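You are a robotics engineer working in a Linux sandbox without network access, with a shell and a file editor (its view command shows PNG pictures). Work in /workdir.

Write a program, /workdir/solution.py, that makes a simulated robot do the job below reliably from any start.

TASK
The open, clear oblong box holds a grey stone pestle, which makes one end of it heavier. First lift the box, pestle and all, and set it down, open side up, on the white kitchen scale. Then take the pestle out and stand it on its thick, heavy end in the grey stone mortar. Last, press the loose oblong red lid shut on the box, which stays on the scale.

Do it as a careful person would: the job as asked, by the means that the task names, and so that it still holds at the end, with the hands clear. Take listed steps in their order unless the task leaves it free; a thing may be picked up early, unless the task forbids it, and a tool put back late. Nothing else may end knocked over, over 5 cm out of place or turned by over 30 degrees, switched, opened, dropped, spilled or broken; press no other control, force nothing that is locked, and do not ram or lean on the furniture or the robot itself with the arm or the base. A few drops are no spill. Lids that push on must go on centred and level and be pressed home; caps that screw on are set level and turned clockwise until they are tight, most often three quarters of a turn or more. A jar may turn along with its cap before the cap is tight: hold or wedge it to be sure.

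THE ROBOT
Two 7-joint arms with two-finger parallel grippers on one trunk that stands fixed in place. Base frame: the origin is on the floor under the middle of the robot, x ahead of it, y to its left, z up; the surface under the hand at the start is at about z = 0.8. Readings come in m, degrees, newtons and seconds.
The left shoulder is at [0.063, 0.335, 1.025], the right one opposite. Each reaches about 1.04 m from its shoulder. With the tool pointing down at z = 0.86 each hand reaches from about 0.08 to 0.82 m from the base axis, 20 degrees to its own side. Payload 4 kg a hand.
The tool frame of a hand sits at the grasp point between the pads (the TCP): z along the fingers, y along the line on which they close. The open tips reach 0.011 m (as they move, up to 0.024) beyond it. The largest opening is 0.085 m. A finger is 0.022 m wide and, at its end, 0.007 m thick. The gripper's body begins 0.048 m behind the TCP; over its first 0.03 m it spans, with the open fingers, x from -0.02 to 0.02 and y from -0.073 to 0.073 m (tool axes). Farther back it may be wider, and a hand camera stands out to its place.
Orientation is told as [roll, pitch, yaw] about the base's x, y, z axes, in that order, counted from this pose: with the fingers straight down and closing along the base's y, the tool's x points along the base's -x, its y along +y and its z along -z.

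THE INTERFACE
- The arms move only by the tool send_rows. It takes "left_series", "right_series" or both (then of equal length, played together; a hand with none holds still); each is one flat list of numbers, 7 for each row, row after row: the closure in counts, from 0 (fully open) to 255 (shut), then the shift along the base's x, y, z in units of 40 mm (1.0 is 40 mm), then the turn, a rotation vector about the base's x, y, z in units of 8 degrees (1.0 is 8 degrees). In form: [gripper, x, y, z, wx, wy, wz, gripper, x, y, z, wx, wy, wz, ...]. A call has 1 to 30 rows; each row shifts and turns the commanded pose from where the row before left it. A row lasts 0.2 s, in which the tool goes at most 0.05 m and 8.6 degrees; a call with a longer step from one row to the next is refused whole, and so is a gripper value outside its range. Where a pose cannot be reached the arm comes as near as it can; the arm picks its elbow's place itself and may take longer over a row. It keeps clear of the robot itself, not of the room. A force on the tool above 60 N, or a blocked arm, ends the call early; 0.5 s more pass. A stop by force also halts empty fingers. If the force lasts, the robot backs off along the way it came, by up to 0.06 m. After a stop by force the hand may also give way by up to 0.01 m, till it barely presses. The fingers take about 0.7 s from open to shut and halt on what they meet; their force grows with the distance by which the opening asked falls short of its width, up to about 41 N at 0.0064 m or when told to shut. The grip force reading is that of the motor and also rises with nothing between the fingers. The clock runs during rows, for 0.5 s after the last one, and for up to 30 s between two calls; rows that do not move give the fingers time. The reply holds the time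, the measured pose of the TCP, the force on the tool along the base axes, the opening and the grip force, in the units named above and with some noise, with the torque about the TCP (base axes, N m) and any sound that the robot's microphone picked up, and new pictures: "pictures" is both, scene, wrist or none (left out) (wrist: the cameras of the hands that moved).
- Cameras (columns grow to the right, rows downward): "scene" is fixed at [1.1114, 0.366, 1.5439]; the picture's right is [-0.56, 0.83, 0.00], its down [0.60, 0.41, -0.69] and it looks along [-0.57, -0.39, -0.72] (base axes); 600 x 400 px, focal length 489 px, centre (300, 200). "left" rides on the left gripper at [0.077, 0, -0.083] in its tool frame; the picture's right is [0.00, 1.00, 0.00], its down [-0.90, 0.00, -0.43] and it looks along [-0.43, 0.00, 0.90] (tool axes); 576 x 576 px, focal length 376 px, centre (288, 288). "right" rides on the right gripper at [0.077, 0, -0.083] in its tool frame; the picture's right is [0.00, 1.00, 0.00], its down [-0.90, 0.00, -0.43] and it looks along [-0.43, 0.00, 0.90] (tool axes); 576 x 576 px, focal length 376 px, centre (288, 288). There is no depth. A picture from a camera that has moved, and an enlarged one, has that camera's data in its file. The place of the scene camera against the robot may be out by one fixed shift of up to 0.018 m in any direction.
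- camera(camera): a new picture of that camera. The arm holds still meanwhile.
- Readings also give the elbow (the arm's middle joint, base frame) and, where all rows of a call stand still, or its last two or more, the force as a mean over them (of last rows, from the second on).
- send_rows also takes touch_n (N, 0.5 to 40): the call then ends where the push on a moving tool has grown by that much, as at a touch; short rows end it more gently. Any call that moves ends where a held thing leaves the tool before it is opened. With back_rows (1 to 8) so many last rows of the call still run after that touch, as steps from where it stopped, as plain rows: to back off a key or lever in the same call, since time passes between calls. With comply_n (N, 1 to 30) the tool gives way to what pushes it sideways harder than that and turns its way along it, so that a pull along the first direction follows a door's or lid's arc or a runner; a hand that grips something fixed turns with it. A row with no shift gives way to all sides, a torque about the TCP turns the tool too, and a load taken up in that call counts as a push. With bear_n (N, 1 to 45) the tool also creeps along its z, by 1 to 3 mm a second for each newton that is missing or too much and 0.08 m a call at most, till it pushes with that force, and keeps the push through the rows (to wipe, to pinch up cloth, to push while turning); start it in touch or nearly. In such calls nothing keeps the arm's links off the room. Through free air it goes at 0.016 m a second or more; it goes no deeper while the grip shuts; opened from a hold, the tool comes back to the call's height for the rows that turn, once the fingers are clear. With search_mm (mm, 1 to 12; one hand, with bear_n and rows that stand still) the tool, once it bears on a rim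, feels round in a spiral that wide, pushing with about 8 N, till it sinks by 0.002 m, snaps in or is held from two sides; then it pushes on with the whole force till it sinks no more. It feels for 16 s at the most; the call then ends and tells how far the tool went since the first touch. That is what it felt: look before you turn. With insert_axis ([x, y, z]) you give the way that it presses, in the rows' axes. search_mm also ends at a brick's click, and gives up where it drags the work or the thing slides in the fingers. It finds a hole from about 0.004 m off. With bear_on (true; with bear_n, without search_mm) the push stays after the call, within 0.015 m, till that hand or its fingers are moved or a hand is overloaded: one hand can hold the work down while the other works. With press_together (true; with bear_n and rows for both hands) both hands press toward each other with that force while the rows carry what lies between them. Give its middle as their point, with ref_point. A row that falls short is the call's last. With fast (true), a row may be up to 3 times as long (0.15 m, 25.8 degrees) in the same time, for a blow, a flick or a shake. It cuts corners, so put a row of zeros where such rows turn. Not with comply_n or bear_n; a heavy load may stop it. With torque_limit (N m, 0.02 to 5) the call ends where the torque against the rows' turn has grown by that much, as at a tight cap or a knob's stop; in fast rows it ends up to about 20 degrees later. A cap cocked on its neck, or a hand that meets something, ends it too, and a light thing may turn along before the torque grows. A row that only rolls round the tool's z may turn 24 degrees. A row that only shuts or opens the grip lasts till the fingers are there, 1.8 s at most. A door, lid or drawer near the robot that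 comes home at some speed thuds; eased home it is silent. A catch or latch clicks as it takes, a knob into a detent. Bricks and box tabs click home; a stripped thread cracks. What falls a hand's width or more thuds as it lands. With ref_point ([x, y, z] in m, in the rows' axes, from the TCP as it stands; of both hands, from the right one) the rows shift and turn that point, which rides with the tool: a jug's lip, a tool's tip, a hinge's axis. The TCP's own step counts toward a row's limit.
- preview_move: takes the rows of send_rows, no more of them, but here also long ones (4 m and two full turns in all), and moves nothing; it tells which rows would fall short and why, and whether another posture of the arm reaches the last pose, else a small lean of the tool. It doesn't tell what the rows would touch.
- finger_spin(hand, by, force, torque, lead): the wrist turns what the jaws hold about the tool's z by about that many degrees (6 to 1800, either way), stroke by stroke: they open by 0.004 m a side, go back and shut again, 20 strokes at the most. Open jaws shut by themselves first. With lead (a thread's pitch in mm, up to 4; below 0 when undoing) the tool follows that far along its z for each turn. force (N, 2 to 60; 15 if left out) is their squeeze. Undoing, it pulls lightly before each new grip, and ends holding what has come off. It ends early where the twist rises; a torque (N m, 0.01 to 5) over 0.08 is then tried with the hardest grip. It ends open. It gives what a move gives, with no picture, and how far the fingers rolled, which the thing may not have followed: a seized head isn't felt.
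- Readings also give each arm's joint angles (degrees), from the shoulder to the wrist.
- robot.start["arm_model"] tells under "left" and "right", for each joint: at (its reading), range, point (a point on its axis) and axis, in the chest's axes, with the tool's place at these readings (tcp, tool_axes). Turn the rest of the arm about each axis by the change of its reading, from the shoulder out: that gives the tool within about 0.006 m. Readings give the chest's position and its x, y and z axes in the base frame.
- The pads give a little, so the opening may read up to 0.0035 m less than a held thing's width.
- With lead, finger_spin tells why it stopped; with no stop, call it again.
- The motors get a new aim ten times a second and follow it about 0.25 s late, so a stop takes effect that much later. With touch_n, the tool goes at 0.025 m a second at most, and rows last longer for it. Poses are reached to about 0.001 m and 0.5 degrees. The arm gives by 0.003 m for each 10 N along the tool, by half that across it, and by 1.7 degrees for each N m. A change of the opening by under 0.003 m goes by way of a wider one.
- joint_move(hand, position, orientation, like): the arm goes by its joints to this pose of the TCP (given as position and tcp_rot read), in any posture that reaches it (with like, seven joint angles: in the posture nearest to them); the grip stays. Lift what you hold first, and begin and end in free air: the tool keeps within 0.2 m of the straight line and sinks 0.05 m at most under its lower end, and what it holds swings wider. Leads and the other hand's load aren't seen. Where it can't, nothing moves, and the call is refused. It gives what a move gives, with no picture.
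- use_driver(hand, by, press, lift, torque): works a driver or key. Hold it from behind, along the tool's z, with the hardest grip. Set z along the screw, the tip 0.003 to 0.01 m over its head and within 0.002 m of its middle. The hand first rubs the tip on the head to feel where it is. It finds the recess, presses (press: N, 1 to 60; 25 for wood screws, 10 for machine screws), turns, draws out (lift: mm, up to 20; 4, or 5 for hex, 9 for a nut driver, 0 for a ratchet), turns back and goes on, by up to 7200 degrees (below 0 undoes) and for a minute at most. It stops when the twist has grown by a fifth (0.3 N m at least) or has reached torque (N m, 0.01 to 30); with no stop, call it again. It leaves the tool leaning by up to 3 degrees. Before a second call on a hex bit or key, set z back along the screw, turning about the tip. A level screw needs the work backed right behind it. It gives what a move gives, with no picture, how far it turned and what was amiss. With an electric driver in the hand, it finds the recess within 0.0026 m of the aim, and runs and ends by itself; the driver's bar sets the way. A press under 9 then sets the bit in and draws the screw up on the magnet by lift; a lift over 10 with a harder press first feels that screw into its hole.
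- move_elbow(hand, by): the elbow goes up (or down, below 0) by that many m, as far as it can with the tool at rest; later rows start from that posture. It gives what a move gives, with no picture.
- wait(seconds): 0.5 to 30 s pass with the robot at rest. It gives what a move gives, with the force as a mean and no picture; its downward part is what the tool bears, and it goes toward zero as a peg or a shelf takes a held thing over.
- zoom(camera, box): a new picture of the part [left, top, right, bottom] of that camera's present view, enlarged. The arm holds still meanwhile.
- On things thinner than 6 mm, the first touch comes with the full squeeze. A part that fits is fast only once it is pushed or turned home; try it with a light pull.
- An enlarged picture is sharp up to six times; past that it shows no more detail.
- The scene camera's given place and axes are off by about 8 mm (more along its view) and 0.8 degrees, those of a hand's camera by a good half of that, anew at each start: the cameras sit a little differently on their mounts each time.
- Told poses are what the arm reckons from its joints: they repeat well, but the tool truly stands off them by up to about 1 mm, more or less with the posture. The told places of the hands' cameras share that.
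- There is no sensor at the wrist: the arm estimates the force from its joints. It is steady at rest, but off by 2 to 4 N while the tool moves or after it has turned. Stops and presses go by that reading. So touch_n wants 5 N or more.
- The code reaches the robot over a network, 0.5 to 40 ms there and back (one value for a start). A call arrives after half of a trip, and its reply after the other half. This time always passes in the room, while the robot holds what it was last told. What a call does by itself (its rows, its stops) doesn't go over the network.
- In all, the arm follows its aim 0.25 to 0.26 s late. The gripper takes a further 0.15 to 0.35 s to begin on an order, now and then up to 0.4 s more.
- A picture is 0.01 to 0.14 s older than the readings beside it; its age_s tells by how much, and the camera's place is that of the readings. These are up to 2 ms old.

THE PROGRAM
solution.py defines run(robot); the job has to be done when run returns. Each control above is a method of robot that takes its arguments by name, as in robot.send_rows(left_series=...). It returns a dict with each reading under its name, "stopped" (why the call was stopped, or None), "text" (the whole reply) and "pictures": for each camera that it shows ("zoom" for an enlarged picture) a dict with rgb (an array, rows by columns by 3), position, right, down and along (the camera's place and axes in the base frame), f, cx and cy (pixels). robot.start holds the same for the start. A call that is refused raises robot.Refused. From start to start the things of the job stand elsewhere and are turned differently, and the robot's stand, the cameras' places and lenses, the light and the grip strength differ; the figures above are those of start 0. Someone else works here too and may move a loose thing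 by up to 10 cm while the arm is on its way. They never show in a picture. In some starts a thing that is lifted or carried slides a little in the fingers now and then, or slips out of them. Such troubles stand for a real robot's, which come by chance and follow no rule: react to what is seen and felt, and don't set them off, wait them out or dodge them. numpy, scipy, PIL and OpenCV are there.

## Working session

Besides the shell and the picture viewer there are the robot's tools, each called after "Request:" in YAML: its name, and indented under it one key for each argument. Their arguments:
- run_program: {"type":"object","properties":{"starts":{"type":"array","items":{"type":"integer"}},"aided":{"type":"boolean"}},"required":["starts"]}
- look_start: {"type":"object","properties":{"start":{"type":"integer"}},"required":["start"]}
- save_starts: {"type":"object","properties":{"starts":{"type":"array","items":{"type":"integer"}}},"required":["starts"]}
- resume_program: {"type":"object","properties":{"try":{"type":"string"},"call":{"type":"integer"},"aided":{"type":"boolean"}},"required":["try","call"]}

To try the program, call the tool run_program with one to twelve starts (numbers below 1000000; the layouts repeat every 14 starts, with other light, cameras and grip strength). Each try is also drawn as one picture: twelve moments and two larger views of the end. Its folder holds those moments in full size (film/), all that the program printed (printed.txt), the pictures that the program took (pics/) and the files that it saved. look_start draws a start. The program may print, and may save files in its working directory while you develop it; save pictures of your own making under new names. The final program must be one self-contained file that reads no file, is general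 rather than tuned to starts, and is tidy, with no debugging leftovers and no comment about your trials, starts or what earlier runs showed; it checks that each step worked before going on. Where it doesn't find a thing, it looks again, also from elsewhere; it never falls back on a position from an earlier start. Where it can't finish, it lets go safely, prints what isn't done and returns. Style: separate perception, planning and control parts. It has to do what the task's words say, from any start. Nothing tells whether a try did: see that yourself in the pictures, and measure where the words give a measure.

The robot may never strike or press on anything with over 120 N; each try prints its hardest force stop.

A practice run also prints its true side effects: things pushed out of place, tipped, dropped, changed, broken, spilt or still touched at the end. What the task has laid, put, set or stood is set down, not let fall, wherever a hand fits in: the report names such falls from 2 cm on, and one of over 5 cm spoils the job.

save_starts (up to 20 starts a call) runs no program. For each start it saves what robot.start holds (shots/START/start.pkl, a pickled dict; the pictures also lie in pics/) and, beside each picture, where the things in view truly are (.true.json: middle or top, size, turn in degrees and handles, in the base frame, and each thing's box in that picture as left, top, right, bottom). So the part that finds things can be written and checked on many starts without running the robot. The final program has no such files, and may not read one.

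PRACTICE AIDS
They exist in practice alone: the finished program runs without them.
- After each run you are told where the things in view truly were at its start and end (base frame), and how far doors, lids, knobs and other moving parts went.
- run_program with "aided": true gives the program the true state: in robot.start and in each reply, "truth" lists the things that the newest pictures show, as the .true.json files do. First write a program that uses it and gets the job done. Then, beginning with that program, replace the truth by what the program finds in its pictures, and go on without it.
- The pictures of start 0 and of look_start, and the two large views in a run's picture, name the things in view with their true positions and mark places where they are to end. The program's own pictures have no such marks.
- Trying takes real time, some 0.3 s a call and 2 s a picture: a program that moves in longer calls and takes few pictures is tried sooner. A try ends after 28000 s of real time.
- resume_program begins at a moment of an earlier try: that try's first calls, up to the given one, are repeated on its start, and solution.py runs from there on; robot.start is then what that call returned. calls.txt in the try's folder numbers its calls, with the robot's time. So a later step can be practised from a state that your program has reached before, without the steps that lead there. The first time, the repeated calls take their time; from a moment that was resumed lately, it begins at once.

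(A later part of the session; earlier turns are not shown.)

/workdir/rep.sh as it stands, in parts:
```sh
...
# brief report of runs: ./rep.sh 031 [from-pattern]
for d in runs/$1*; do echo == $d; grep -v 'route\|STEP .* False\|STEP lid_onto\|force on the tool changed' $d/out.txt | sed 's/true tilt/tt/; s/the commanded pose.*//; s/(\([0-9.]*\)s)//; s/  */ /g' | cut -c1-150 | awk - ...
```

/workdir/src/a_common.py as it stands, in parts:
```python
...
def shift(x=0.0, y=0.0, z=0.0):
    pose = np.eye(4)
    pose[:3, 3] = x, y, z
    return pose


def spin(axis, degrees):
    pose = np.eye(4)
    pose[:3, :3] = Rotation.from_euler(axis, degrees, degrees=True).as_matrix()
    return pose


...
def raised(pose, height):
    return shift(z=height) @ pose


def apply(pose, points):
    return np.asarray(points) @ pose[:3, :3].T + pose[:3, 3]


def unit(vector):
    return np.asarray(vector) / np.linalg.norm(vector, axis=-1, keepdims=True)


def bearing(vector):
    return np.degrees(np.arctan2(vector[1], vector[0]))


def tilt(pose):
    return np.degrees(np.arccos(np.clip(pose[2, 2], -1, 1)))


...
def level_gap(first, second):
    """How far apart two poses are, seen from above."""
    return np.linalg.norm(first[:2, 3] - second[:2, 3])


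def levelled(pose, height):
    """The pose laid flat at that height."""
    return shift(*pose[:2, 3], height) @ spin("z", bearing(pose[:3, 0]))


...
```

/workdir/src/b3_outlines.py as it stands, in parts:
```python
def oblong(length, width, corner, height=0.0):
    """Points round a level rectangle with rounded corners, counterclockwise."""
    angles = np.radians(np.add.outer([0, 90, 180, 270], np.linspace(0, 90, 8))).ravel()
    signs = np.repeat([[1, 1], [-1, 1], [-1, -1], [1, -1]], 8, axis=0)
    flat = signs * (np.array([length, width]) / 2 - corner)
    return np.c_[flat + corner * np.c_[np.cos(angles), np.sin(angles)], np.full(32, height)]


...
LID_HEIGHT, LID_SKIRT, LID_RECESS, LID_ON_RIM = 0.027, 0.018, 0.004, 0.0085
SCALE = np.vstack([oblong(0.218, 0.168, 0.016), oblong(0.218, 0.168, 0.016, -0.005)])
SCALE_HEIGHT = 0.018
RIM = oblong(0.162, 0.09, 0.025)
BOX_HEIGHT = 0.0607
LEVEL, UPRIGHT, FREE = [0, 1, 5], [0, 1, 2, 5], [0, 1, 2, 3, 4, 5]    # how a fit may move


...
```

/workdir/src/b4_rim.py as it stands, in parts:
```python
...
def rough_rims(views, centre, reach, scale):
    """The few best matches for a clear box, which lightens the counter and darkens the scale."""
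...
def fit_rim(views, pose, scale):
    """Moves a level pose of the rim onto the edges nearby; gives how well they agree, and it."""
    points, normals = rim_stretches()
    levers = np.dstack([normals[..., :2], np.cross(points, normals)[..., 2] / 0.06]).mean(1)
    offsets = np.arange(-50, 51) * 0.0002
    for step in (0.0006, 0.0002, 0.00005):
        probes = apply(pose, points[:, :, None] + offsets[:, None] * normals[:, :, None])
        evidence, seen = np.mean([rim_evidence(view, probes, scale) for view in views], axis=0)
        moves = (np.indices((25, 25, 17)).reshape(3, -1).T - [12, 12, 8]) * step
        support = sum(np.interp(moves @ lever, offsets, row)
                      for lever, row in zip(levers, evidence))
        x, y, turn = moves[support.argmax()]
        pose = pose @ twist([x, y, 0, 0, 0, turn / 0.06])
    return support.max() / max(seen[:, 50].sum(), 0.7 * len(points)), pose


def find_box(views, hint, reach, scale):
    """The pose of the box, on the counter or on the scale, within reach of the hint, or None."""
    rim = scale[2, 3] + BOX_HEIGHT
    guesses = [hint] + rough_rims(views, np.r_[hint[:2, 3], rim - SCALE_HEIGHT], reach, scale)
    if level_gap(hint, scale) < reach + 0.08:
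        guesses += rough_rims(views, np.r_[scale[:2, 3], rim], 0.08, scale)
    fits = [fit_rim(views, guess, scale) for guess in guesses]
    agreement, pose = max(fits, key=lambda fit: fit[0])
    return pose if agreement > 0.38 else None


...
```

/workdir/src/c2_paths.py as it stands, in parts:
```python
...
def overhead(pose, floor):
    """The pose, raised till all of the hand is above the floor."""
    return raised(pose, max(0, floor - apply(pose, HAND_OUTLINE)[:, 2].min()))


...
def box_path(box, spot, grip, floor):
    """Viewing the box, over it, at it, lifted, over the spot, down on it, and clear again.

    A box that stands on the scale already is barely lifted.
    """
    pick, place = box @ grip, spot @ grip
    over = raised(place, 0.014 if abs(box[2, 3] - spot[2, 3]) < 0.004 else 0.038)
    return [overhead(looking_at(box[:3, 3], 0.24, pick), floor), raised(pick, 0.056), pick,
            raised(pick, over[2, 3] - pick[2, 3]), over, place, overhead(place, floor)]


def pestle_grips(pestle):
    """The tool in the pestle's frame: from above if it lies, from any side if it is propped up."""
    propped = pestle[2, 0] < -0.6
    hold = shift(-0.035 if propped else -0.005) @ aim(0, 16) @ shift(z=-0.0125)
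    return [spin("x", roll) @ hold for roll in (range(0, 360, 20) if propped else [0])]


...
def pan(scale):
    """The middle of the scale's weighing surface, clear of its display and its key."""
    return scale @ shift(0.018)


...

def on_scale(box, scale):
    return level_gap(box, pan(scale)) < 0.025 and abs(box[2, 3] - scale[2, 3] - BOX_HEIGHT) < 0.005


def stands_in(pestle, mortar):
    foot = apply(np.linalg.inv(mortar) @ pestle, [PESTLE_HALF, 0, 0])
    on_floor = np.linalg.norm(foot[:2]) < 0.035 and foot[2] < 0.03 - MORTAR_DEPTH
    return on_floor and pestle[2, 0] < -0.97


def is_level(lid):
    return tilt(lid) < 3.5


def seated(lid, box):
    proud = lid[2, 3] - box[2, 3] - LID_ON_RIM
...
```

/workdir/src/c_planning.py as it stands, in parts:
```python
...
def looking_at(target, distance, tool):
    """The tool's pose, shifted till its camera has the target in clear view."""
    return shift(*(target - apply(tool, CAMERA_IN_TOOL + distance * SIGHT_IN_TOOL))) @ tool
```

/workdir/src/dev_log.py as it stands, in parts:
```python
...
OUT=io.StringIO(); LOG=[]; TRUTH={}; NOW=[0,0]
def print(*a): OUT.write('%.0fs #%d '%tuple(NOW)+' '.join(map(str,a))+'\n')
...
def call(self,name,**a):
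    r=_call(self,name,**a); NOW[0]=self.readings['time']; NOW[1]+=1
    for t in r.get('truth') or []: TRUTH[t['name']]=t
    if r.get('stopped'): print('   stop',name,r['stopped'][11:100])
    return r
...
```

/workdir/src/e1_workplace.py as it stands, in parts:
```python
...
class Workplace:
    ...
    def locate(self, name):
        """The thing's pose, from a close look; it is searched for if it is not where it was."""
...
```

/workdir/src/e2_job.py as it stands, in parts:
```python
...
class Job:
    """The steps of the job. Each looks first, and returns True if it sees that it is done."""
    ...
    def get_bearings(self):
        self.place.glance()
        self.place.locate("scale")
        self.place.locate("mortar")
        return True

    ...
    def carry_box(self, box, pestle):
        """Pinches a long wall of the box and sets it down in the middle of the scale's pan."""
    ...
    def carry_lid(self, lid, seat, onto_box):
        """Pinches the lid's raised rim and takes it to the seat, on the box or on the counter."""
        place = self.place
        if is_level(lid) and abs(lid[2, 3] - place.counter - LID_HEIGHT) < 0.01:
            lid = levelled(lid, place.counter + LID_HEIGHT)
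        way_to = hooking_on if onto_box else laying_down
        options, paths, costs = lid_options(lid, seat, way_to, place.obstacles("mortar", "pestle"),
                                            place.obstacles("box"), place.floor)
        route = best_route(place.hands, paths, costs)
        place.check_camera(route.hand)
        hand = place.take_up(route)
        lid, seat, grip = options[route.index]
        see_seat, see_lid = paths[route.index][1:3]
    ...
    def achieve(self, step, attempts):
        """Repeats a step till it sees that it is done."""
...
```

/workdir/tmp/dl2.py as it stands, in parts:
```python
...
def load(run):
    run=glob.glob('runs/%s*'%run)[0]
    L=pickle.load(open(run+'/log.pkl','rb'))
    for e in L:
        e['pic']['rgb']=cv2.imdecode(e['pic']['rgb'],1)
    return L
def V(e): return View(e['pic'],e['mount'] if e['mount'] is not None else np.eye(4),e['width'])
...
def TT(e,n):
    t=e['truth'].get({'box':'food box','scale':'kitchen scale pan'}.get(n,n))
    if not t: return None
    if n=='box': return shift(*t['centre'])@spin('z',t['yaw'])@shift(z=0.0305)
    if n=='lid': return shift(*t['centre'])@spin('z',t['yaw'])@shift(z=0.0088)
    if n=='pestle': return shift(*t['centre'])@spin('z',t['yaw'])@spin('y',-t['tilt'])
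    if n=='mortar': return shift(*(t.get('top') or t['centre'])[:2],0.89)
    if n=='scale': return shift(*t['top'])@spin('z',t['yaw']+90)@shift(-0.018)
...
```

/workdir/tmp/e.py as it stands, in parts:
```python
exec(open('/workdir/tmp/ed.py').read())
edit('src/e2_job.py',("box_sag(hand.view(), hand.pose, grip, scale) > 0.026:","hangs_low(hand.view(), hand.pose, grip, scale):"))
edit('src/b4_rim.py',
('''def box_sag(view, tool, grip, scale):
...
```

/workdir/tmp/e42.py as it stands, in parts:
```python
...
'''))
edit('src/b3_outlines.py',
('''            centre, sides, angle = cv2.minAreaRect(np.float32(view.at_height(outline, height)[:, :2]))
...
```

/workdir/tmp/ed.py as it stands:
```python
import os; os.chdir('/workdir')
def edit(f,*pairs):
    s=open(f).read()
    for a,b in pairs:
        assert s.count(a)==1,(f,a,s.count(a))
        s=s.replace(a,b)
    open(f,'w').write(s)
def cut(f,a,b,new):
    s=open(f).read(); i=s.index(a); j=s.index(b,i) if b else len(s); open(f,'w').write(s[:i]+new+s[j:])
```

```bash
cd /workdir; for s in 214 216 207 313; do echo == $s; grep -E "TRUE|trouble|see box|recheck|Trace|Error|see pestle NONE" runs/067_start$s/out.txt | sed 's/yaw.*err/err/' | cut -c1-120 | tail -n +4; done; cat tmp/dl2.py
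```

```text
== 214
147s #88 TRUE 0.15 [0.674, 0.069, 0.839] -74.0 15
160s #96 see box [0.6798 0.0714 0.8604] err [ 5.8  2.4 -9.1] -0.2 true tilt 15  (3.1s)
169s #102 see box [0.678  0.0711 0.8604] err [ 4.   2.1 -9.1] -0.1 true tilt 15  (4.5s)
190s #111 recheck box [0.6795 0.0712 0.8604] err [ 5.5  2.2 -9.1] -0.1 true tilt 15
208s #122 TRUE 0.13 [0.63, 0.065, 0.841] -45.0 20
217s #130 see box NONE  (4.7s)
228s #136 see box NONE  (5.8s)
248s #145 recheck box NONE
254s #148 trouble the fingers met something on their way down the box's wall
254s #149 TRUE 0.11 [0.636, 0.069, 0.84] -45.0 17
263s #157 see box [0.6412 0.0741 0.8604] err [ 4.2  4.1 -9.1] 0.3 true tilt 17  (4.1s)
273s #163 see box [0.6397 0.0729 0.8604] err [ 2.7  2.9 -9.1] 0.2 true tilt 17  (4.5s)
291s #172 recheck box NONE
298s #175 trouble the fingers met something on their way down the box's wall
298s #176 TRUE 0.17 [0.639, 0.072, 0.839] -45.0 16
306s #184 see box [0.6424 0.0758 0.8604] err [ 3.4  3.8 -9.1] -0.1 true tilt 16  (3.9s)
316s #190 see box [0.6426 0.0756 0.8604] err [ 3.6  3.6 -9.1] -0.2 true tilt 16  (4.4s)
== 216
159s #94 TRUE 0.15 [0.661, 0.09, 0.83] -46.0 0
173s #102 see box [0.662  0.0898 0.86  ] err [ 1.  -0.2 -0.5] 0.4 true tilt 0  (2.8s)
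182s #108 see box [0.6617 0.0893 0.86  ] err [ 0.7 -0.7 -0.5] 0.4 true tilt 0  (4.6s)
203s #117 recheck box [0.6617 0.0896 0.86  ] err [ 0.7 -0.4 -0.5] 0.4 true tilt 0
220s #128 TRUE 0.13 [0.64, 0.08, 0.83] -44.0 0
229s #136 see box [0.6411 0.0797 0.86  ] err [ 1.1 -0.3 -0.5] 0.0 true tilt 0  (4.8s)
241s #142 see box [0.6411 0.0797 0.86  ] err [ 1.1 -0.3 -0.5] 0.4 true tilt 0  (4.2s)
260s #151 recheck box [0.641  0.0796 0.86  ] err [ 1.  -0.4 -0.5] 0.0 true tilt 0
277s #162 TRUE 0.11 [0.619, 0.069, 0.843] -45.0 18
287s #170 see box NONE  (4.3s)
298s #176 see box NONE  (2.7s)
313s #185 recheck box [0.6162 0.0682 0.873 ] err [ 4.2  2.2 -1.5] 0.2 true tilt 30
319s #188 trouble the fingers met something on their way down the box's wall
319s #189 TRUE 0.17 [0.621, 0.074, 0.841] -40.0 18
327s #197 see box [0.6264 0.079  0.8609] err [  5.4   4.  -10.6] 0.4 true tilt 18  (3.1s)
337s #203 see box [0.6253 0.0768 0.8609] err [  4.3   1.8 -10.6] -0.5 true tilt 18  (3.8s)
== 207
121s #72 TRUE 0.15 [0.424, 0.52, 0.84] 88.0 8
131s #80 see box [0.4241 0.5201 0.87  ] err [ 0.1  0.1 -0.5] 0.3 true tilt 8  (3.4s)
141s #86 see box [0.4242 0.5149 0.87  ] err [ 0.2 -5.1 -0.5] 0.0 true tilt 8  (3.7s)
161s #95 recheck box [0.4242 0.5206 0.8602] err [  0.2   0.6 -10.3] -0.9 true tilt 8
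178s #106 TRUE 0.13 [0.416, 0.501, 0.842] 89.0 10
188s #114 see box [0.4168 0.5016 0.8602] err [  0.8   0.6 -12.3] 0.1 true tilt 10  (4.4s)
199s #120 see box [0.4165 0.507  0.872 ] err [ 0.5  6.  -0.5] 0.8 true tilt 10  (5.5s)
222s #129 recheck box [0.4186 0.5024 0.8602] err [  2.6   1.4 -12.3] 2.1 true tilt 10
239s #140 TRUE 0.11 [0.434, 0.487, 0.844] 90.0 12
248s #148 see box [0.4328 0.4874 0.8602] err [ -1.2   0.4 -14.3] -2.3 true tilt 12  (4.5s)
259s #154 see box NONE  (5.7s)
281s #163 recheck box [0.4326 0.4883 0.8602] err [ -1.4   1.3 -14.3] -3.1 true tilt 12
299s #174 TRUE 0.17 [0.391, 0.533, 0.839] 91.0 8
309s #182 see box [0.3923 0.534  0.8602] err [ 1.3  1.  -9.3] 1.2 true tilt 8  (2.9s)
318s #188 see box [0.3917 0.527  0.869 ] err [ 0.7 -6.  -0.5] -1.1 true tilt 8  (4.2s)
== 313
135s #82 TRUE 0.15 [0.586, 0.148, 0.83] -45.0 0
144s #90 see box [0.5857 0.1494 0.86  ] err [-0.3  1.4 -0.5] 0.4 true tilt 0  (3.6s)
153s #96 see box [0.5857 0.1494 0.86  ] err [-0.3  1.4 -0.5] 0.6 true tilt 0  (4.3s)
172s #105 recheck box [0.5856 0.1496 0.86  ] err [-0.4  1.6 -0.5] 0.4 true tilt 0
190s #116 TRUE 0.13 [0.564, 0.142, 0.842] -101.0 11
200s #124 see box [0.5678 0.1438 0.861 ] err [  3.8   1.8 -11.5] 2.1 true tilt 11  (4.9s)
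211s #130 see box [0.5693 0.1456 0.861 ] err [  5.3   3.6 -11.5] 3.4 true tilt 11  (6.0s)
233s #139 recheck box [0.568  0.1445 0.861 ] err [  4.    2.5 -11.5] 1.9 true tilt 11
248s #148 trouble the box hangs too low in the fingers to clear the scale
248s #149 TRUE 0.11 [0.562, 0.142, 0.842] -101.0 11
257s #157 see box [0.5645 0.1458 0.861 ] err [  2.5   3.8 -11.5] -0.5 true tilt 11  (4.7s)
268s #163 see box [0.5658 0.1476 0.861 ] err [  3.8   5.6 -11.5] 1.2 true tilt 11  (4.8s)
287s #172 recheck box [0.5659 0.1448 0.861 ] err [  3.9   2.8 -11.5] 1.5 true tilt 11
302s #181 trouble the box hangs too low in the fingers to clear the scale
302s #182 TRUE 0.17 [0.56, 0.142, 0.843] -100.0 11
310s #190 see box [0.5643 0.1443 0.861 ] err [  4.3   2.3 -12.5] 1.8 true tilt 11  (4.6s)
322s #196 see box NONE  (3.6s)
import pickle,glob,time,sys,os
import numpy as np
np.set_printoptions(linewidth=200,precision=4,suppress=True)
for f in ['src/a_common.py']+sorted(glob.glob('src/b[0-9]*.py'))+['src/c_planning.py','src/c2_paths.py']: exec(compile(open(f).read(),f,'exec'))
def load(run):
    run=glob.glob('runs/%s*'%run)[0]
    L=pickle.load(open(run+'/log.pkl','rb'))
    for e in L:
        e['pic']['rgb']=cv2.imdecode(e['pic']['rgb'],1)
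    return L
def V(e): return View(e['pic'],e['mount'] if e['mount'] is not None else np.eye(4),e['width'])
def pair(L,n):
    i=[k for k,e in enumerate(L) if e['n']==n][0]
    return [V(L[i-1]),V(L[i])],L[i]
def TT(e,n):
    t=e['truth'].get({'box':'food box','scale':'kitchen scale pan'}.get(n,n))
    if not t: return None
    if n=='box': return shift(*t['centre'])@spin('z',t['yaw'])@shift(z=0.0305)
    if n=='lid': return shift(*t['centre'])@spin('z',t['yaw'])@shift(z=0.0088)
    if n=='pestle': return shift(*t['centre'])@spin('z',t['yaw'])@spin('y',-t['tilt'])
    if n=='mortar': return shift(*(t.get('top') or t['centre'])[:2],0.89)
    if n=='scale': return shift(*t['top'])@spin('z',t['yaw']+90)@shift(-0.018)
def save(name,ims,cols,size=None):
    ims=[np.clip(np.dstack([i]*3) if i.ndim==2 else i,0,255).astype(np.uint8) for i in ims]
    if size: ims=[cv2.resize(i,(size,round(size*i.shape[0]/i.shape[1])),interpolation=cv2.INTER_AREA) for i in ims]
    h=max(i.shape[0] for i in ims); w=max(i.shape[1] for i in ims); rows=-(-len(ims)//cols)
    o=np.zeros((rows*h,cols*w,3),np.uint8)
    for k,i in enumerate(ims): o[k//cols*h:k//cols*h+i.shape[0],k%cols*w:k%cols*w+i.shape[1]]=i
    cv2.imwrite(name,o[...,::-1])
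def dots(v,P,col=(0,255,0),im=None):
    im=v.rgb.copy() if im is None else im
    for x,y in v.project(P[:,:3]):
        if 0<=x<im.shape[1]-0.5 and 0<=y<im.shape[0]-0.5: im[int(round(y)),int(round(x))]=col
    return im
```

```bash
cd /workdir && python3 - <<'EOF'
import sys; sys.path.insert(0,'tmp')
from ed import edit
edit('src/b3_outlines.py',
('''BOX_HEIGHT = 0.0607
''','''BOX_HEIGHT = 0.0607
FOOT = oblong(0.142, 0.074, 0.02, -BOX_HEIGHT)
'''))
edit('src/b4_rim.py',
('''    """Moves a level pose of the rim onto the edges nearby; gives how well they agree, and it."""
''','''    """Moves the rim in its plane onto the edges nearby; gives how well they agree, and its pose."""
'''),
('''def find_box(views, hint, reach, scale):
    """The pose of the box, on the counter or on the scale, within reach of the hint, or None."""
    rim = scale[2, 3] + BOX_HEIGHT
    guesses = [hint] + rough_rims(views, np.r_[hint[:2, 3], rim - SCALE_HEIGHT], reach, scale)
    if level_gap(hint, scale) < reach + 0.08:
        guesses += rough_rims(views, np.r_[scale[:2, 3], rim], 0.08, scale)
    fits = [fit_rim(views, guess, scale) for guess in guesses]
    agreement, pose = max(fits, key=lambda fit: fit[0])
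    return pose if agreement > 0.38 else None
''','''def leanings(pose, scale):
    """The ways in which a box about there may lean on the scale's edge; none if it is not near."""
    centre, half = apply(np.linalg.inv(scale), pose[:3, 3]), SCALE.max(0) - 0.01
    outward = scale[:3, :2] @ (centre - np.clip(centre, -half, half))[:2]
    if not 0 < np.linalg.norm(outward) < 0.09:
        return []
    poses = [shift(*pose[:3, 3]) @ spin("zyz", [bearing(pose[:3, 0]) - downhill, lean, downhill])
             for downhill in bearing(outward) + np.array([-30, 0, 30]) for lean in (9, 14, 19)]
    counter = scale[2, 3] - SCALE_HEIGHT
    return [raised(pose, counter - apply(pose, FOOT)[:, 2].min()) for pose in poses]


def find_box(views, hint, reach, scale):
    """The box's pose within reach of the hint: on the counter, the scale or both; or None."""
    rim = scale[2, 3] + BOX_HEIGHT
    guesses = rough_rims(views, np.r_[hint[:2, 3], rim - SCALE_HEIGHT], reach, scale)
    guesses += [hint] + leanings(guesses[0], scale)
    if level_gap(hint, scale) < reach + 0.08:
        guesses += rough_rims(views, np.r_[scale[:2, 3], rim], 0.08, scale)
    fits = [fit_rim(views, guess, scale) for guess in guesses]
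    agreement, pose = max(fits, key=lambda fit: fit[0])
    DEBUG.append((agreement, max(f[0] for f in fits if tilt(f[1]) < 1)))
    return pose if agreement > 0.38 else None
'''))
EOF
cat > tmp/i3.py <<'EOF'
exec(open('tmp/dl2.py').read())
from multiprocessing import Pool
DEBUG=[]
def one(a):
    run,i,single=a
    L=LL[run]; e=L[i]; t=e['truth']['food box']; T=TT(e,'box')
    views=[V(L[i-1]),V(e)] if not single else [V(e)]
    t0=time.process_time()
    P=find_box(views,shift(0.02,-0.02)@T if not single else T,0.11 if not single else 0.02,e['scale'])
    s='%s #%d true tilt %d agree %.2f level %.2f (%.1fs) '%(run,e['n'],t['tilt'],*DEBUG[-1],time.process_time()-t0)
    if P is not None: s+='tilt %.0f err %s yaw %.1f'%(tilt(P),((apply(P,[0,0,-0.0305])-t['centre'])*1e3).round(0),(bearing(P[:3,0])-t['yaw']+90)%180-90)
    return s
LL={r:load(r) for r in ['067_start214','067_start216','067_start207','067_start313']}
jobs=[]
for r,L in LL.items():
    idx=[i for i,e in enumerate(L) if e.get('tag')=='lean']
    jobs+=[(r,i,False) for i in idx[1::2]]
with Pool(6) as p:
    for s in p.map(one,jobs): print(s)
EOF
nproc; python3 tmp/i3.py
```

```text
2
067_start214 #96 true tilt 15 agree 0.70 level 0.50 (5.2s) tilt 14 err [ 1.  1. -1.] yaw -0.0
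067_start214 #102 true tilt 15 agree 0.58 level 0.43 (4.6s) tilt 14 err [ 1.  1. -2.] yaw 0.2
067_start214 #130 true tilt 20 agree 0.66 level 0.37 (5.4s) tilt 19 err [-0. -0. -2.] yaw -0.2
067_start214 #136 true tilt 20 agree 0.64 level 0.34 (4.8s) tilt 19 err [-0. -0. -2.] yaw -0.2
067_start214 #157 true tilt 17 agree 0.62 level 0.48 (5.4s) tilt 19 err [-1. -1.  0.] yaw 0.0
067_start214 #163 true tilt 17 agree 0.61 level 0.44 (4.8s) tilt 9 err [ 0.  0. -4.] yaw 0.3
067_start214 #184 true tilt 16 agree 0.58 level 0.42 (5.4s) tilt 14 err [ 0.  0. -1.] yaw 0.1
067_start214 #190 true tilt 16 agree 0.64 level 0.48 (4.6s) tilt 14 err [ 1.  0. -2.] yaw 0.1
067_start216 #102 true tilt 0 agree 0.79 level 0.79 (5.4s) tilt 0 err [ 1. -0. -1.] yaw 0.4
067_start216 #108 true tilt 0 agree 0.70 level 0.70 (4.9s) tilt 0 err [ 1. -1. -1.] yaw 0.4
067_start216 #136 true tilt 0 agree 0.80 level 0.80 (5.4s) tilt 0 err [ 1. -0. -1.] yaw -0.0
067_start216 #142 true tilt 0 agree 0.68 level 0.68 (4.8s) tilt 0 err [ 1. -0. -1.] yaw 0.3
067_start216 #170 true tilt 30 agree 0.39 level 0.36 (4.7s) tilt 14 err [ 3.  1. -7.] yaw -0.4
067_start216 #176 true tilt 30 agree 0.34 level 0.31 (5.7s) 
067_start216 #197 true tilt 18 agree 0.58 level 0.48 (4.8s) tilt 14 err [ 2. -0. -3.] yaw 0.3
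067_start216 #203 true tilt 18 agree 0.52 level 0.33 (5.6s) tilt 14 err [ 2. -1. -4.] yaw -0.0
067_start207 #80 true tilt 8 agree 0.65 level 0.41 (4.9s) tilt 9 err [ 0. -1.  0.] yaw -0.1
067_start207 #86 true tilt 8 agree 0.66 level 0.42 (5.6s) tilt 9 err [ 1. -2.  0.] yaw -0.3
067_start207 #114 true tilt 10 agree 0.63 level 0.45 (4.8s) tilt 9 err [ 1. -1. -2.] yaw -0.2
067_start207 #120 true tilt 10 agree 0.61 level 0.33 (5.7s) tilt 9 err [ 1. -1. -2.] yaw 0.3
067_start207 #148 true tilt 12 agree 0.64 level 0.41 (4.7s) tilt 14 err [ 0. -2.  1.] yaw -0.6
067_start207 #154 true tilt 12 agree 0.57 level 0.32 (5.5s) tilt 9 err [ 0. -0. -4.] yaw -0.3
067_start207 #182 true tilt 8 agree 0.65 level 0.50 (5.2s) tilt 9 err [ 1. -2.  1.] yaw 0.3
067_start207 #188 true tilt 8 agree 0.62 level 0.44 (5.4s) tilt 9 err [ 1. -3.  1.] yaw -0.0
067_start313 #90 true tilt 0 agree 0.76 level 0.76 (5.7s) tilt 0 err [-0.  1. -0.] yaw 0.3
067_start313 #96 true tilt 0 agree 0.68 level 0.68 (5.8s) tilt 0 err [-0.  1. -0.] yaw 0.5
067_start313 #124 true tilt 11 agree 0.72 level 0.38 (5.8s) tilt 9 err [-0.  1. -1.] yaw -0.1
067_start313 #130 true tilt 11 agree 0.66 level 0.41 (5.7s) tilt 9 err [-0.  1. -1.] yaw 0.1
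067_start313 #157 true tilt 11 agree 0.71 level 0.39 (5.5s) tilt 9 err [ 0.  2. -2.] yaw -0.2
067_start313 #163 true tilt 11 agree 0.65 level 0.41 (5.8s) tilt 9 err [-0.  2. -1.] yaw -0.3
067_start313 #190 true tilt 11 agree 0.72 level 0.38 (5.5s) tilt 9 err [ 1.  2. -2.] yaw 0.0
067_start313 #196 true tilt 11 agree 0.64 level 0.33 (5.7s) tilt 9 err [ 1.  2. -3.] yaw 0.1
```

```bash
cd /workdir && python3 - <<'EOF'
import sys; sys.path.insert(0,'tmp')
from ed import edit, cut
edit('src/b4_rim.py',
('''    DEBUG.append((agreement, max(f[0] for f in fits if tilt(f[1]) < 1)))
''',''),
('''             for downhill in bearing(outward) + np.array([-30, 0, 30]) for lean in (9, 14, 19)]
''','''             for downhill, lean in product(bearing(outward) + np.r_[-30, 0, 30], range(9, 30, 5))]
'''))
cut('src/c2_paths.py','    pick, place = box @ grip, spot @ grip\n    over = raised(place, 0.014','\n\ndef pestle_grips','''    pick, place = box @ grip, spot @ grip
    height = spot[2, 3] + (0.014 if stands_level(box, spot[2, 3]) else 0.038)
    return [overhead(looking_at(box[:3, 3], 0.24, pick), floor), pick @ shift(z=-0.056), pick,
            levelled(box, height) @ grip, levelled(spot, height) @ grip, place,
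            overhead(place, floor)]
''')
cut('src/c2_paths.py','def on_scale','\n\ndef stands_in','''def is_level(pose):
    return tilt(pose) < 3.5


def stands_level(pose, height):
    return is_level(pose) and abs(pose[2, 3] - height) < 0.009


def on_scale(box, scale):
    return stands_level(box, scale[2, 3] + BOX_HEIGHT) and level_gap(box, pan(scale)) < 0.025
''')
edit('src/c2_paths.py',('''def is_level(lid):
    return tilt(lid) < 3.5


''',''))
edit('src/e2_job.py',('''        if is_level(lid) and abs(lid[2, 3] - place.counter - LID_HEIGHT) < 0.01:
''','''        if stands_level(lid, place.counter + LID_HEIGHT):
'''))
EOF
cat > src/dev_t.py <<'EOF'

FAKE = {}
_box_path = box_path
def box_path(box, spot, grip, floor):
    return _box_path(box, shift(*FAKE.get("spot", (0, 0))) @ spot, grip, floor)

def run(robot):
    for t in robot.start.get('truth') or []: TRUTH[t['name']] = t
    def true(tag):
        place.link.call("camera", camera="scene")
        b = TRUTH["food box"]; print("TRUE", tag, b["centre"], b["yaw"], b["tilt"], "scale", TRUTH["kitchen scale"]["centre"])
    try:
        job = Job(robot); place = job.place
        job.get_bearings()
        scale = job.things["scale"]
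        rng = np.random.default_rng(int(abs(robot.start["left_position"][0]) * 1e4) + 1)
        box = place.locate("box"); job.things["pestle"] = box; pestle = place.locate("pestle")
        away = unit((box[:3, 3] - pan(scale)[:3, 3]) * [1, 1, 0])
        for far in (0.135, 0.115, 0.05, 0.1):
            FAKE["spot"] = tuple(far * apply(spin("z", rng.uniform(-25, 25)), away)[:2])
            try:
                job.carry_box(job.things["box"], job.things["pestle"])
            except Trouble as t:
                print("trouble", t)
            FAKE.clear()
            true(far)
            true(job.achieve(job.box_onto_scale, 5))
    except Exception:
        traceback.print_exc(file=OUT); builtins.print('CRASH')
    pickle.dump(LOG, open('log.pkl', 'wb')); open('out.txt', 'w').write(OUT.getvalue())
EOF
./build.sh src/dev_log.py src/dev_t.py
```

```text
1741 solution.py
```

Request:
run_program:
  starts: [214,216,207,313]
  aided: true

```text
start 214: the program ran to its end; ended at 605 s after 336 calls; force stops 0; side effects: none; picture: runs/068_start214/film.png
truly, at the start (base frame, m): food box middle [0.717, 0.154, 0.83], turned -139.0 degrees; kitchen scale pan top [0.593, -0.055, 0.818], turned -135.0 degrees; pestle middle [0.717, 0.153, 0.843], turned -130.0 degrees; mortar top [0.994, -0.109, 0.824], turned 133.0 degrees; tongs middle [0.417, -0.184, 0.815], turned -43.0 degrees; kitchen scale tare button middle [0.48, -0.021, 0.819], slid to -0.0 (shut 0.0, open 0.002); kitchen scale middle [0.58, -0.042, 0.809], turned -135.0 degrees; soup spoon middle [0.605, -0.265, 0.809], turned -131.0 degrees; bean tub lid middle [0.781, -0.237, 0.897], turned -135.0 degrees; bean tub middle [0.781, -0.237, 0.85], turned -135.0 degrees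; steel mixing bowl middle [0.693, -0.41, 0.845], turned -135.0 degrees
truly, at the end (base frame, m): food box middle [0.627, 0.064, 0.841], turned -45.0 degrees; kitchen scale pan top [0.593, -0.055, 0.818], turned -135.0 degrees; pestle middle [0.632, 0.067, 0.853], turned -30.0 degrees; mortar top [0.994, -0.109, 0.824], turned 133.0 degrees; kitchen scale tare button middle [0.48, -0.021, 0.819], slid to -0.0 (shut 0.0, open 0.002); kitchen scale middle [0.58, -0.042, 0.809], turned -135.0 degrees; tongs middle [0.417, -0.184, 0.815], turned -43.0 degrees; soup spoon middle [0.605, -0.265, 0.809], turned -131.0 degrees; bean tub lid middle [0.781, -0.237, 0.897], turned -135.0 degrees; lid middle [0.827, 0.021, 0.818], turned -135.0 degrees; bean tub middle [0.781, -0.237, 0.85], turned -135.0 degrees
truly, parts that move: kitchen scale tare button slides from 0 (shut) to 2 (open) mm: -0 at the start, -0 to -0 on the way, -0 at the end

start 216: the program ran to its end; ended at 673 s after 385 calls; force stops 0; side effects: none; picture: runs/068_start216/film.png
truly, at the start (base frame, m): food box middle [0.682, 0.19, 0.83], turned -139.0 degrees; kitchen scale pan top [0.557, -0.02, 0.818], turned -135.0 degrees; pestle middle [0.682, 0.188, 0.843], turned -130.0 degrees; mortar top [0.912, -0.14, 0.824], turned 31.0 degrees; kitchen scale tare button middle [0.445, 0.015, 0.819], slid to -0.0 (shut 0.0, open 0.002); tongs middle [0.382, -0.149, 0.815], turned -43.0 degrees; kitchen scale middle [0.544, -0.007, 0.809], turned -135.0 degrees; soup spoon middle [0.569, -0.23, 0.809], turned -131.0 degrees
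truly, at the end (base frame, m): food box middle [0.56, -0.02, 0.848], turned 106.0 degrees; pestle middle [0.558, -0.019, 0.861], turned 116.0 degrees; mortar top [0.912, -0.14, 0.824], turned 31.0 degrees; kitchen scale tare button middle [0.445, 0.015, 0.819], slid to -0.0 (shut 0.0, open 0.002); kitchen scale middle [0.544, -0.007, 0.809], turned -135.0 degrees; tongs middle [0.382, -0.149, 0.815], turned -43.0 degrees; bean tub lid middle [0.746, -0.201, 0.897], turned -135.0 degrees; soup spoon middle [0.569, -0.23, 0.809], turned -131.0 degrees; lid middle [0.792, 0.057, 0.818], turned -135.0 degrees; bean tub middle [0.746, -0.201, 0.85], turned -135.0 degrees
truly, parts that move: kitchen scale tare button slides from 0 (shut) to 2 (open) mm: -0 at the start, -0 to -0 on the way, -0 at the end

start 207: the program ran to its end; ended at 512 s after 296 calls; force stops 0; side effects: none; picture: runs/068_start207/film.png
truly, at the start (base frame, m): food box middle [0.398, 0.616, 0.83], turned -94.0 degrees; kitchen scale pan top [0.458, 0.38, 0.818], turned -90.0 degrees; pestle middle [0.399, 0.615, 0.843], turned -85.0 degrees; tongs middle [0.426, 0.165, 0.815], turned 2.0 degrees; kitchen scale middle [0.44, 0.38, 0.809], turned -90.0 degrees; lid middle [0.57, 0.6, 0.818], turned -90.0 degrees; kitchen scale tare button middle [0.354, 0.325, 0.819], slid to -0.0 (shut 0.0, open 0.002); bean tub lid middle [0.72, 0.385, 0.897], turned -90.0 degrees; bean tub middle [0.72, 0.385, 0.85], turned -90.0 degrees; soup spoon middle [0.615, 0.24, 0.809], turned -86.0 degrees; glass paste bowl middle [0.521, 0.834, 0.832], turned -90.0 degrees
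truly, at the end (base frame, m): food box middle [0.461, 0.381, 0.848], turned 90.0 degrees; kitchen scale pan top [0.458, 0.38, 0.818], turned -90.0 degrees; pestle middle [0.459, 0.382, 0.861], turned 100.0 degrees; kitchen scale middle [0.44, 0.38, 0.809], turned -90.0 degrees; kitchen scale tare button middle [0.354, 0.325, 0.819], slid to -0.0 (shut 0.0, open 0.002); bean tub lid middle [0.72, 0.385, 0.897], turned -90.0 degrees; tongs middle [0.426, 0.165, 0.815], turned 2.0 degrees; soup spoon middle [0.615, 0.24, 0.809], turned -86.0 degrees; bean tub middle [0.72, 0.385, 0.85], turned -90.0 degrees; lid middle [0.57, 0.6, 0.818], turned -90.0 degrees; steel mixing bowl middle [0.78, 0.2, 0.845], turned -90.0 degrees; starch tub lid middle [0.87, 0.4, 0.897], turned -90.0 degrees
truly, parts that move: kitchen scale tare button slides from 0 (shut) to 2 (open) mm: -0 at the start, -0 to -0 on the way, -0 at the end

start 313: the program ran to its end; ended at 609 s after 350 calls; force stops 0; side effects: none; picture: runs/068_start313/film.png
truly, at the start (base frame, m): food box middle [0.647, 0.225, 0.83], turned -139.0 degrees; kitchen scale pan top [0.522, 0.016, 0.818], turned -135.0 degrees; pestle middle [0.646, 0.224, 0.843], turned -130.0 degrees; mortar top [0.906, 0.042, 0.824], turned 125.0 degrees; tongs middle [0.347, -0.114, 0.815], turned -43.0 degrees; soup spoon middle [0.534, -0.194, 0.809], turned -131.0 degrees; kitchen scale middle [0.509, 0.028, 0.809], turned -135.0 degrees; kitchen scale tare button middle [0.409, 0.05, 0.819], slid to -0.0 (shut 0.0, open 0.002); bean tub lid middle [0.711, -0.166, 0.897], turned -135.0 degrees; bean tub middle [0.711, -0.166, 0.85], turned -135.0 degrees; steel mixing bowl middle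 [0.622, -0.339, 0.845], turned -135.0 degrees; leaf shred middle [0.724, 0.389, 0.801]; leaf shred middle [0.73, 0.381, 0.801]; lid middle [0.757, 0.092, 0.818], turned -135.0 degrees; starch tub lid middle [0.827, -0.262, 0.897], turned -135.0 degrees
truly, at the end (base frame, m): food box middle [0.52, 0.017, 0.848], turned -135.0 degrees; kitchen scale pan top [0.521, 0.015, 0.818], turned -134.0 degrees; pestle middle [0.52, 0.015, 0.861], turned -125.0 degrees; mortar top [0.906, 0.042, 0.824], turned 125.0 degrees; kitchen scale middle [0.508, 0.028, 0.809], turned -134.0 degrees; kitchen scale tare button middle [0.408, 0.048, 0.819], slid to -0.0 (shut 0.0, open 0.002); tongs middle [0.347, -0.114, 0.815], turned -43.0 degrees; lid middle [0.757, 0.092, 0.818], turned -135.0 degrees; bean tub lid middle [0.711, -0.166, 0.897], turned -135.0 degrees; bean tub middle [0.711, -0.166, 0.85], turned -135.0 degrees; soup spoon middle [0.534, -0.194, 0.809], turned -131.0 degrees
truly, parts that move: kitchen scale tare button slides from 0 (shut) to 2 (open) mm: -0 at the start, -0 to -0 on the way, -0 at the end
```

```bash
cd /workdir; for s in 214 216 207 313; do echo == $s; grep -E "TRUE|trouble|box_onto_scale:|box NONE|recheck.*tilt [1-9][0-9]*\.|Trace|Error|see pestle NONE" runs/068_start$s/out.txt | sed 's/\[[^]]*\] yaw [^ ]* //' | cut -c1-120; done
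```

```text
== 214
93s #58 trouble it is out of reach
93s #59 TRUE 0.135 [0.717, 0.154, 0.83] -139.0 0 scale [0.58, -0.042, 0.809]
186s #110 TRUE True [0.597, -0.057, 0.848] -75.0 0 scale [0.58, -0.042, 0.809]
231s #131 TRUE 0.115 [0.63, 0.065, 0.841] -45.0 19 scale [0.58, -0.042, 0.809]
278s #163 box_onto_scale: it is out of reach
300s #175 box_onto_scale: it is out of reach
323s #187 box_onto_scale: it is out of reach
348s #199 box_onto_scale: it is out of reach
370s #211 box_onto_scale: it is out of reach
370s #212 TRUE False [0.627, 0.064, 0.841] -45.0 21 scale [0.58, -0.042, 0.809]
370s #212 trouble it is out of reach
370s #213 TRUE 0.05 [0.627, 0.064, 0.841] -45.0 21 scale [0.58, -0.042, 0.809]
394s #225 box_onto_scale: it is out of reach
415s #237 box_onto_scale: it is out of reach
441s #249 box_onto_scale: it is out of reach
467s #261 box_onto_scale: it is out of reach
491s #273 box_onto_scale: it is out of reach
491s #274 TRUE False [0.627, 0.064, 0.841] -45.0 21 scale [0.58, -0.042, 0.809]
491s #274 trouble it is out of reach
491s #275 TRUE 0.1 [0.627, 0.064, 0.841] -45.0 21 scale [0.58, -0.042, 0.809]
515s #287 box_onto_scale: it is out of reach
537s #299 box_onto_scale: it is out of reach
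556s #311 box_onto_scale: it is out of reach
580s #323 box_onto_scale: it is out of reach
602s #335 box_onto_scale: it is out of reach
602s #336 TRUE False [0.627, 0.064, 0.841] -45.0 21 scale [0.58, -0.042, 0.809]
== 216
159s #94 TRUE 0.135 [0.625, 0.095, 0.83] -44.0 0 scale [0.544, -0.007, 0.809]
261s #149 TRUE True [0.561, -0.021, 0.848] 105.0 0 scale [0.544, -0.007, 0.809]
300s #170 TRUE 0.115 [0.578, 0.115, 0.844] 75.0 12 scale [0.544, -0.007, 0.809]
364s #205 recheck box tilt 9.0  err [ 4.6  2.5 -3.1] 0.4 true tilt 12
393s #225 TRUE True [0.559, -0.021, 0.848] 108.0 0 scale [0.544, -0.007, 0.809]
431s #246 TRUE 0.05 [0.556, 0.051, 0.848] 105.0 0 scale [0.544, -0.007, 0.809]
490s #283 TRUE True [0.56, -0.019, 0.848] 105.0 0 scale [0.544, -0.007, 0.809]
527s #304 TRUE 0.1 [0.609, 0.077, 0.844] 104.0 15 scale [0.544, -0.007, 0.809]
587s #339 recheck box tilt 14.0  err [ 5.9  4.4 -0.7] -0.4 true tilt 14
604s #348 box_onto_scale: the box hangs too low in the fingers to clear the scale
635s #365 recheck box tilt 9.0  err [ 4.4  3.  -1. ] -0.6 true tilt 11
665s #385 TRUE True [0.56, -0.02, 0.848] 106.0 0 scale [0.544, -0.007, 0.809]
== 207
119s #73 TRUE 0.135 [0.458, 0.516, 0.841] -87.0 9 scale [0.44, 0.38, 0.809]
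128s #81 see box NONE  (5.7s)
191s #114 recheck box tilt 9.0  err [ 0.5  2.2 -0.7] 0.4 true tilt 9
220s #133 TRUE True [0.459, 0.38, 0.848] -90.0 0 scale [0.44, 0.38, 0.809]
270s #154 trouble the left hand fell 0.027 m, 41 degrees short
270s #155 TRUE 0.115 [0.459, 0.379, 0.848] -90.0 0 scale [0.44, 0.38, 0.809]
282s #165 TRUE True [0.459, 0.379, 0.848] -90.0 0 scale [0.44, 0.38, 0.809]
320s #185 TRUE 0.05 [0.439, 0.426, 0.848] -90.0 0 scale [0.44, 0.38, 0.809]
376s #222 TRUE True [0.46, 0.38, 0.848] -90.0 0 scale [0.44, 0.38, 0.809]
414s #242 TRUE 0.1 [0.415, 0.481, 0.845] 91.0 13 scale [0.44, 0.38, 0.809]
477s #277 recheck box tilt 14.0  err [0.2 4.9 0.4] -0.4 true tilt 13
505s #296 TRUE True [0.461, 0.381, 0.848] 90.0 0 scale [0.44, 0.38, 0.809]
== 313
141s #82 TRUE 0.135 [0.576, 0.138, 0.83] -44.0 0 scale [0.509, 0.028, 0.809]
151s #90 see box NONE  (3.4s)
244s #143 TRUE True [0.522, 0.016, 0.848] -104.0 0 scale [0.508, 0.028, 0.809]
282s #164 TRUE 0.115 [0.575, 0.119, 0.843] -101.0 12 scale [0.508, 0.028, 0.809]
347s #199 recheck box tilt 9.0  err [ 3.   4.5 -2.2] -0.1 true tilt 12
376s #218 TRUE True [0.521, 0.014, 0.848] -104.0 0 scale [0.508, 0.028, 0.809]
414s #239 TRUE 0.05 [0.56, 0.047, 0.848] -104.0 0 scale [0.508, 0.028, 0.809]
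476s #276 TRUE True [0.522, 0.015, 0.848] -104.0 0 scale [0.508, 0.028, 0.809]
515s #296 TRUE 0.1 [0.605, 0.08, 0.844] -100.0 13 scale [0.508, 0.028, 0.809]
573s #331 recheck box tilt 9.0  err [ 4.   4.8 -4.4] -0.3 true tilt 13
602s #350 TRUE True [0.52, 0.017, 0.848] -135.0 0 scale [0.508, 0.028, 0.809]
```

```bash
cd /workdir && cat src/c_planning.py; grep -vE "^.{0,12}  route" runs/068_start214/out.txt | sed -n 1,14p | cut -c1-150;  grep -n "route" runs/068_start214/out.txt | sed -n 8,16p
```

```text
# ======================================================================================
# Planning
# ======================================================================================

EASY_REACH, FULL_REACH = 0.85, 0.985         # far out the shoulder can hardly lift the arm
CAMERA_IN_TOOL = np.array([0.077, 0.0, -0.083])
SIGHT_IN_TOOL = unit([-0.16, 0.0, 1.0])      # through the part of the picture free of fingers
HAND_OUTLINE = np.array([[0, 0.05, 0.02], [0, -0.05, 0.02], [0, 0.075, -0.06], [0, -0.075, -0.06],
                         [0.1, 0, -0.08], [-0.055, 0, -0.12], [-0.045, 0, -0.31],
                         [0.045, 0, -0.31]])
HAND_BALLS = np.array([[0, 0.05, -0.065, 0.022], [0, -0.05, -0.065, 0.022],      # x, y, z, radius
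                       [0.077, 0, -0.095, 0.025]]
                      + [[0, 0, -back, 0.047] for back in (0.125, 0.175, 0.225, 0.275, 0.325)])
FINGER_TIP = 0.0236                          # beyond the grasp point, with the fingers nearly shut


class Arm:
    """The kinematics of one arm. Postures are rows of seven joint angles."""

    def __init__(self, start, side):
        model = start["arm_model"][side]
        chest = shift(*start["chest position"])
        chest[:3, :3] = np.transpose(start["chest axes"])
        self.rest = np.array(model["at"])
        self.limits = np.array(model["range"])
        self.points = apply(chest, model["point"])
        self.axes = unit(np.array(model["axis"]) @ chest[:3, :3].T)
        self.cross = np.cross(np.eye(3), self.axes[:, None, :])
        self.tool = shift(*model["tcp"])
        self.tool[:3, :3] = np.transpose(model["tool_axes"])
        self.tool = chest @ self.tool
        self.shoulder = self.points[1]

    def forward(self, postures):
        """The tool poses, and a point on each joint and its axis."""
        count = len(postures)
        angles = np.radians(postures - self.rest)[:, :, None, None]
        turns = (np.eye(3) + np.sin(angles) * self.cross
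                 + (1 - np.cos(angles)) * (self.cross @ self.cross))
        chain, link = np.tile(np.eye(4), (2, count, 1, 1))
        points, axes = np.empty((2, count, 7, 3))
        for joint, point in enumerate(self.points):
            points[:, joint] = chain[:, :3, :3] @ point + chain[:, :3, 3]
            axes[:, joint] = chain[:, :3, :3] @ self.axes[joint]
            link[:, :3, :3] = turns[:, joint]
            link[:, :3, 3] = point - turns[:, joint] @ point
            chain = chain @ link
        return chain @ self.tool, points, axes

    def solve(self, goals, postures, rounds, free=np.ones(7)):
        """Damped least squares from the postures to the goals; also tells which arrived."""
        for _ in range(rounds):
            tools, points, axes = self.forward(postures)
            offset, turn = difference(tools, goals)
            error = np.hstack([offset, 0.3 * np.radians(turn)])[..., None]
            rates = np.dstack([np.cross(axes, tools[:, None, :3, 3] - points), 0.3 * axes])
            rates *= free[:, None]
            gram = rates.transpose(0, 2, 1) @ rates + 1e-4 * np.eye(6)
            change = np.degrees(rates @ np.linalg.solve(gram, error))[..., 0]
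            postures = postures + change / np.maximum(1, abs(change).max(1, keepdims=True) / 25)
            postures[:, 3] = np.maximum(postures[:, 3], self.limits[3, 0])
        distance, angle = apart(self.forward(postures)[0], goals)
        return postures, (distance < 0.002) & (angle < 1)

    def strain(self, postures):
        """Grows as joints near their stops and as the elbow swings out of the upright plane."""
        margin = np.minimum(postures - self.limits[:, 0], self.limits[:, 1] - postures)
        cost = (np.maximum(0, 1 - margin / 35) ** 2).sum(1) * 3 + (postures[:, 2] / 90) ** 2
        return np.where((margin.min(1) < 5) | (postures[:, 1] > 100), np.inf, cost)

    def track(self, paths, postures):
        """Follows each path of poses in straight lines; gives the worst strain and the end."""
        worst = self.strain(postures)
        postures = postures.copy()
        for leg in range(1, paths.shape[1]):
            live = np.flatnonzero(np.isfinite(worst))
            if not len(live):
                break
            start, end = paths[live, leg - 1], paths[live, leg]
            distance, angle = apart(start, end)
            steps = int(max(distance.max() / 0.045, angle.max() / 15)) + 1
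            for share in np.arange(1, steps + 1) / steps:
                after, arrived = self.solve(between(start, end, share), postures[live], 3)
                hurry = np.maximum(0, abs(after - postures[live]).max(1) / 18 - 1)
                cost = np.where(arrived, self.strain(after) + hurry, np.inf)
                worst[live] = np.maximum(worst[live], cost)
                postures[live] = after
        return worst, postures

    def routes(self, paths, near=None):
        """For each path of poses: its cost, and the best postures at its start and its end."""
        paths = np.asarray(paths)
        seeds = np.array([[0, 45, swivel, 70, roll, bend, 0] for swivel in (-45, -20, 0, 20, 45)
                          for roll, bend in ((0, 60), (0, -40), (90, 45), (-90, 45))], float)
        tiled = np.repeat(paths, len(seeds), axis=0)
        postures = np.tile(seeds, (len(paths), 1))
        outward = tiled[:, 0, :3, 3] - self.shoulder
        postures[:, 0] = self.axes[0, 2] * bearing(outward.T) - postures[:, 2] / 2
        postures, arrived = self.solve(tiled[:, 0], postures, 18, np.array([1, 1, 0, 1, 1, 1, 1]))
        postures = (postures + 180) % 360 - 180
        cost, ends = np.full(len(tiled), np.inf), postures.copy()
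        if arrived.any():
            cost[arrived], ends[arrived] = self.track(tiled[arrived], postures[arrived])
        reach = np.linalg.norm(tiled[:, :, :2, 3] - self.shoulder[:2], axis=2).max(1)
        cost += (np.maximum(0, reach - EASY_REACH) / 0.09) ** 3
        cost[reach >= FULL_REACH] = np.inf
        if near is not None:
            cost += abs(postures - near).max(1) / 300
        best = cost.reshape(len(paths), -1).argmin(1) + len(seeds) * np.arange(len(paths))
        return cost[best], postures[best], ends[best]

    def lowest(self, postures):
        """The height of the lowest part of the hand on the way through these postures."""
        way = np.vstack([np.linspace(a, b, 16) for a, b in zip(postures, postures[1:])])
        tools = self.forward(way)[0]
        return (tools[:, 2, :3] @ HAND_OUTLINE.T + tools[:, 2, 3:]).min()

    def transit(self, start, end, floor):
        """Postures from start to end, in short hops that keep the hand above the floor."""
        floor = min(floor, self.lowest([start, start]), self.lowest([end, end])) - 0.015
        for lift in (0, 8, 16, 24, 32):
            middle = (start + end) / 2 - lift * np.array([0, 1, 0, 0, 0, 0, 0])
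            corners = [start, middle, end] if lift else [start, end]
            if self.lowest(corners) > floor:
                break
        else:
            raise Trouble("there is no high way between two postures")
        hops = []
        for a, b in zip(corners, corners[1:]):
            count = int((abs(b - a) / [80, 80, 80, 80, 110, 70, 180]).max()) + 1
            hops += list(np.linspace(a, b, count + 1)[1:])
        return hops


def looking_at(target, distance, tool):
    """The tool's pose, shifted till its camera has the target in clear view."""
    return shift(*(target - apply(tool, CAMERA_IN_TOOL + distance * SIGHT_IN_TOOL))) @ tool
19s #16 calibrate [ 1.5 -4.1  0.8] [-0.33 -0.2  -0.21] 0.7997 (2.3s)
27s #22 see scale [ 0.5824 -0.0415  0.8177] yaw -45.0 tilt 0.0  err [ 2.2  0.8 -0.3] 0.0 true tilt None  (0.1s)
34s #28 see mortar NONE far (0.1s)
44s #34 see mortar [ 0.9975 -0.108   0.8897] yaw 0.0 tilt 0.0  err [ 3.5  1.  -0.3] 0.0 true tilt 0 far (0.2s)
53s #40 see mortar [ 0.9963 -0.108   0.8897] yaw 0.0 tilt 0.0  err [ 2.3  1.  -0.3] 0.0 true tilt 0  (0.2s)
61s #46 see box [0.7179 0.1541 0.8604] yaw 40.9 tilt 0.0  err [ 0.9  0.1 -0.1] -0.1 true tilt 0 far (9.6s)
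80s #52 see box [0.7183 0.1552 0.8604] yaw 40.7 tilt 0.0  err [ 1.3  1.2 -0.1] -0.3 true tilt 0  (2.8s)
80s #52 see pestle [0.7187 0.1538 0.8414] yaw -129.8 tilt 20.1  err [ 1.7  0.8 -1.6] 0.2 true tilt 18  (1.8s)
93s #58 see scale [ 0.5817 -0.0415  0.8177] yaw -44.9 tilt 0.0  err [ 1.4  0.8 -0.3] 0.1 true tilt None  (0.1s)
93s #58 trouble it is out of reach
93s #59 TRUE 0.135 [0.717, 0.154, 0.83] -139.0 0 scale [0.58, -0.042, 0.809]
102s #65 see box [0.7187 0.1547 0.8604] yaw 40.6 tilt 0.0  err [ 1.7  0.7 -0.1] -0.4 true tilt 0  (2.9s)
102s #65 see pestle [0.719  0.1538 0.8413] yaw -130.1 tilt 20.0  err [ 2.   0.8 -1.7] -0.1 true tilt 18  (1.7s)
114s #71 see scale [ 0.5814 -0.0417  0.8177] yaw -44.9 tilt 0.0  err [ 1.2  0.6 -0.3] 0.1 true tilt None  (0.1s)
13:53s #40   route right 42/80 cost 1.11 (0.7s)
15:61s #46   route right 19/80 cost 0.66 (0.8s)
18:80s #52   route right 3/80 cost 0.11 (0.9s)
22:93s #59   route right 28/80 cost 0.57 (0.7s)
25:102s #65   route right 3/80 cost 0.09 (0.8s)
27:114s #71   route left 11/24 cost 5.52 (0.4s)
28:114s #71   route left 6/12 cost 2.38 (0.2s)
29:114s #71   route right 3/8 cost 0.54 (0.0s)
38:173s #101   route right 3/80 cost 0.45 (0.5s)
```

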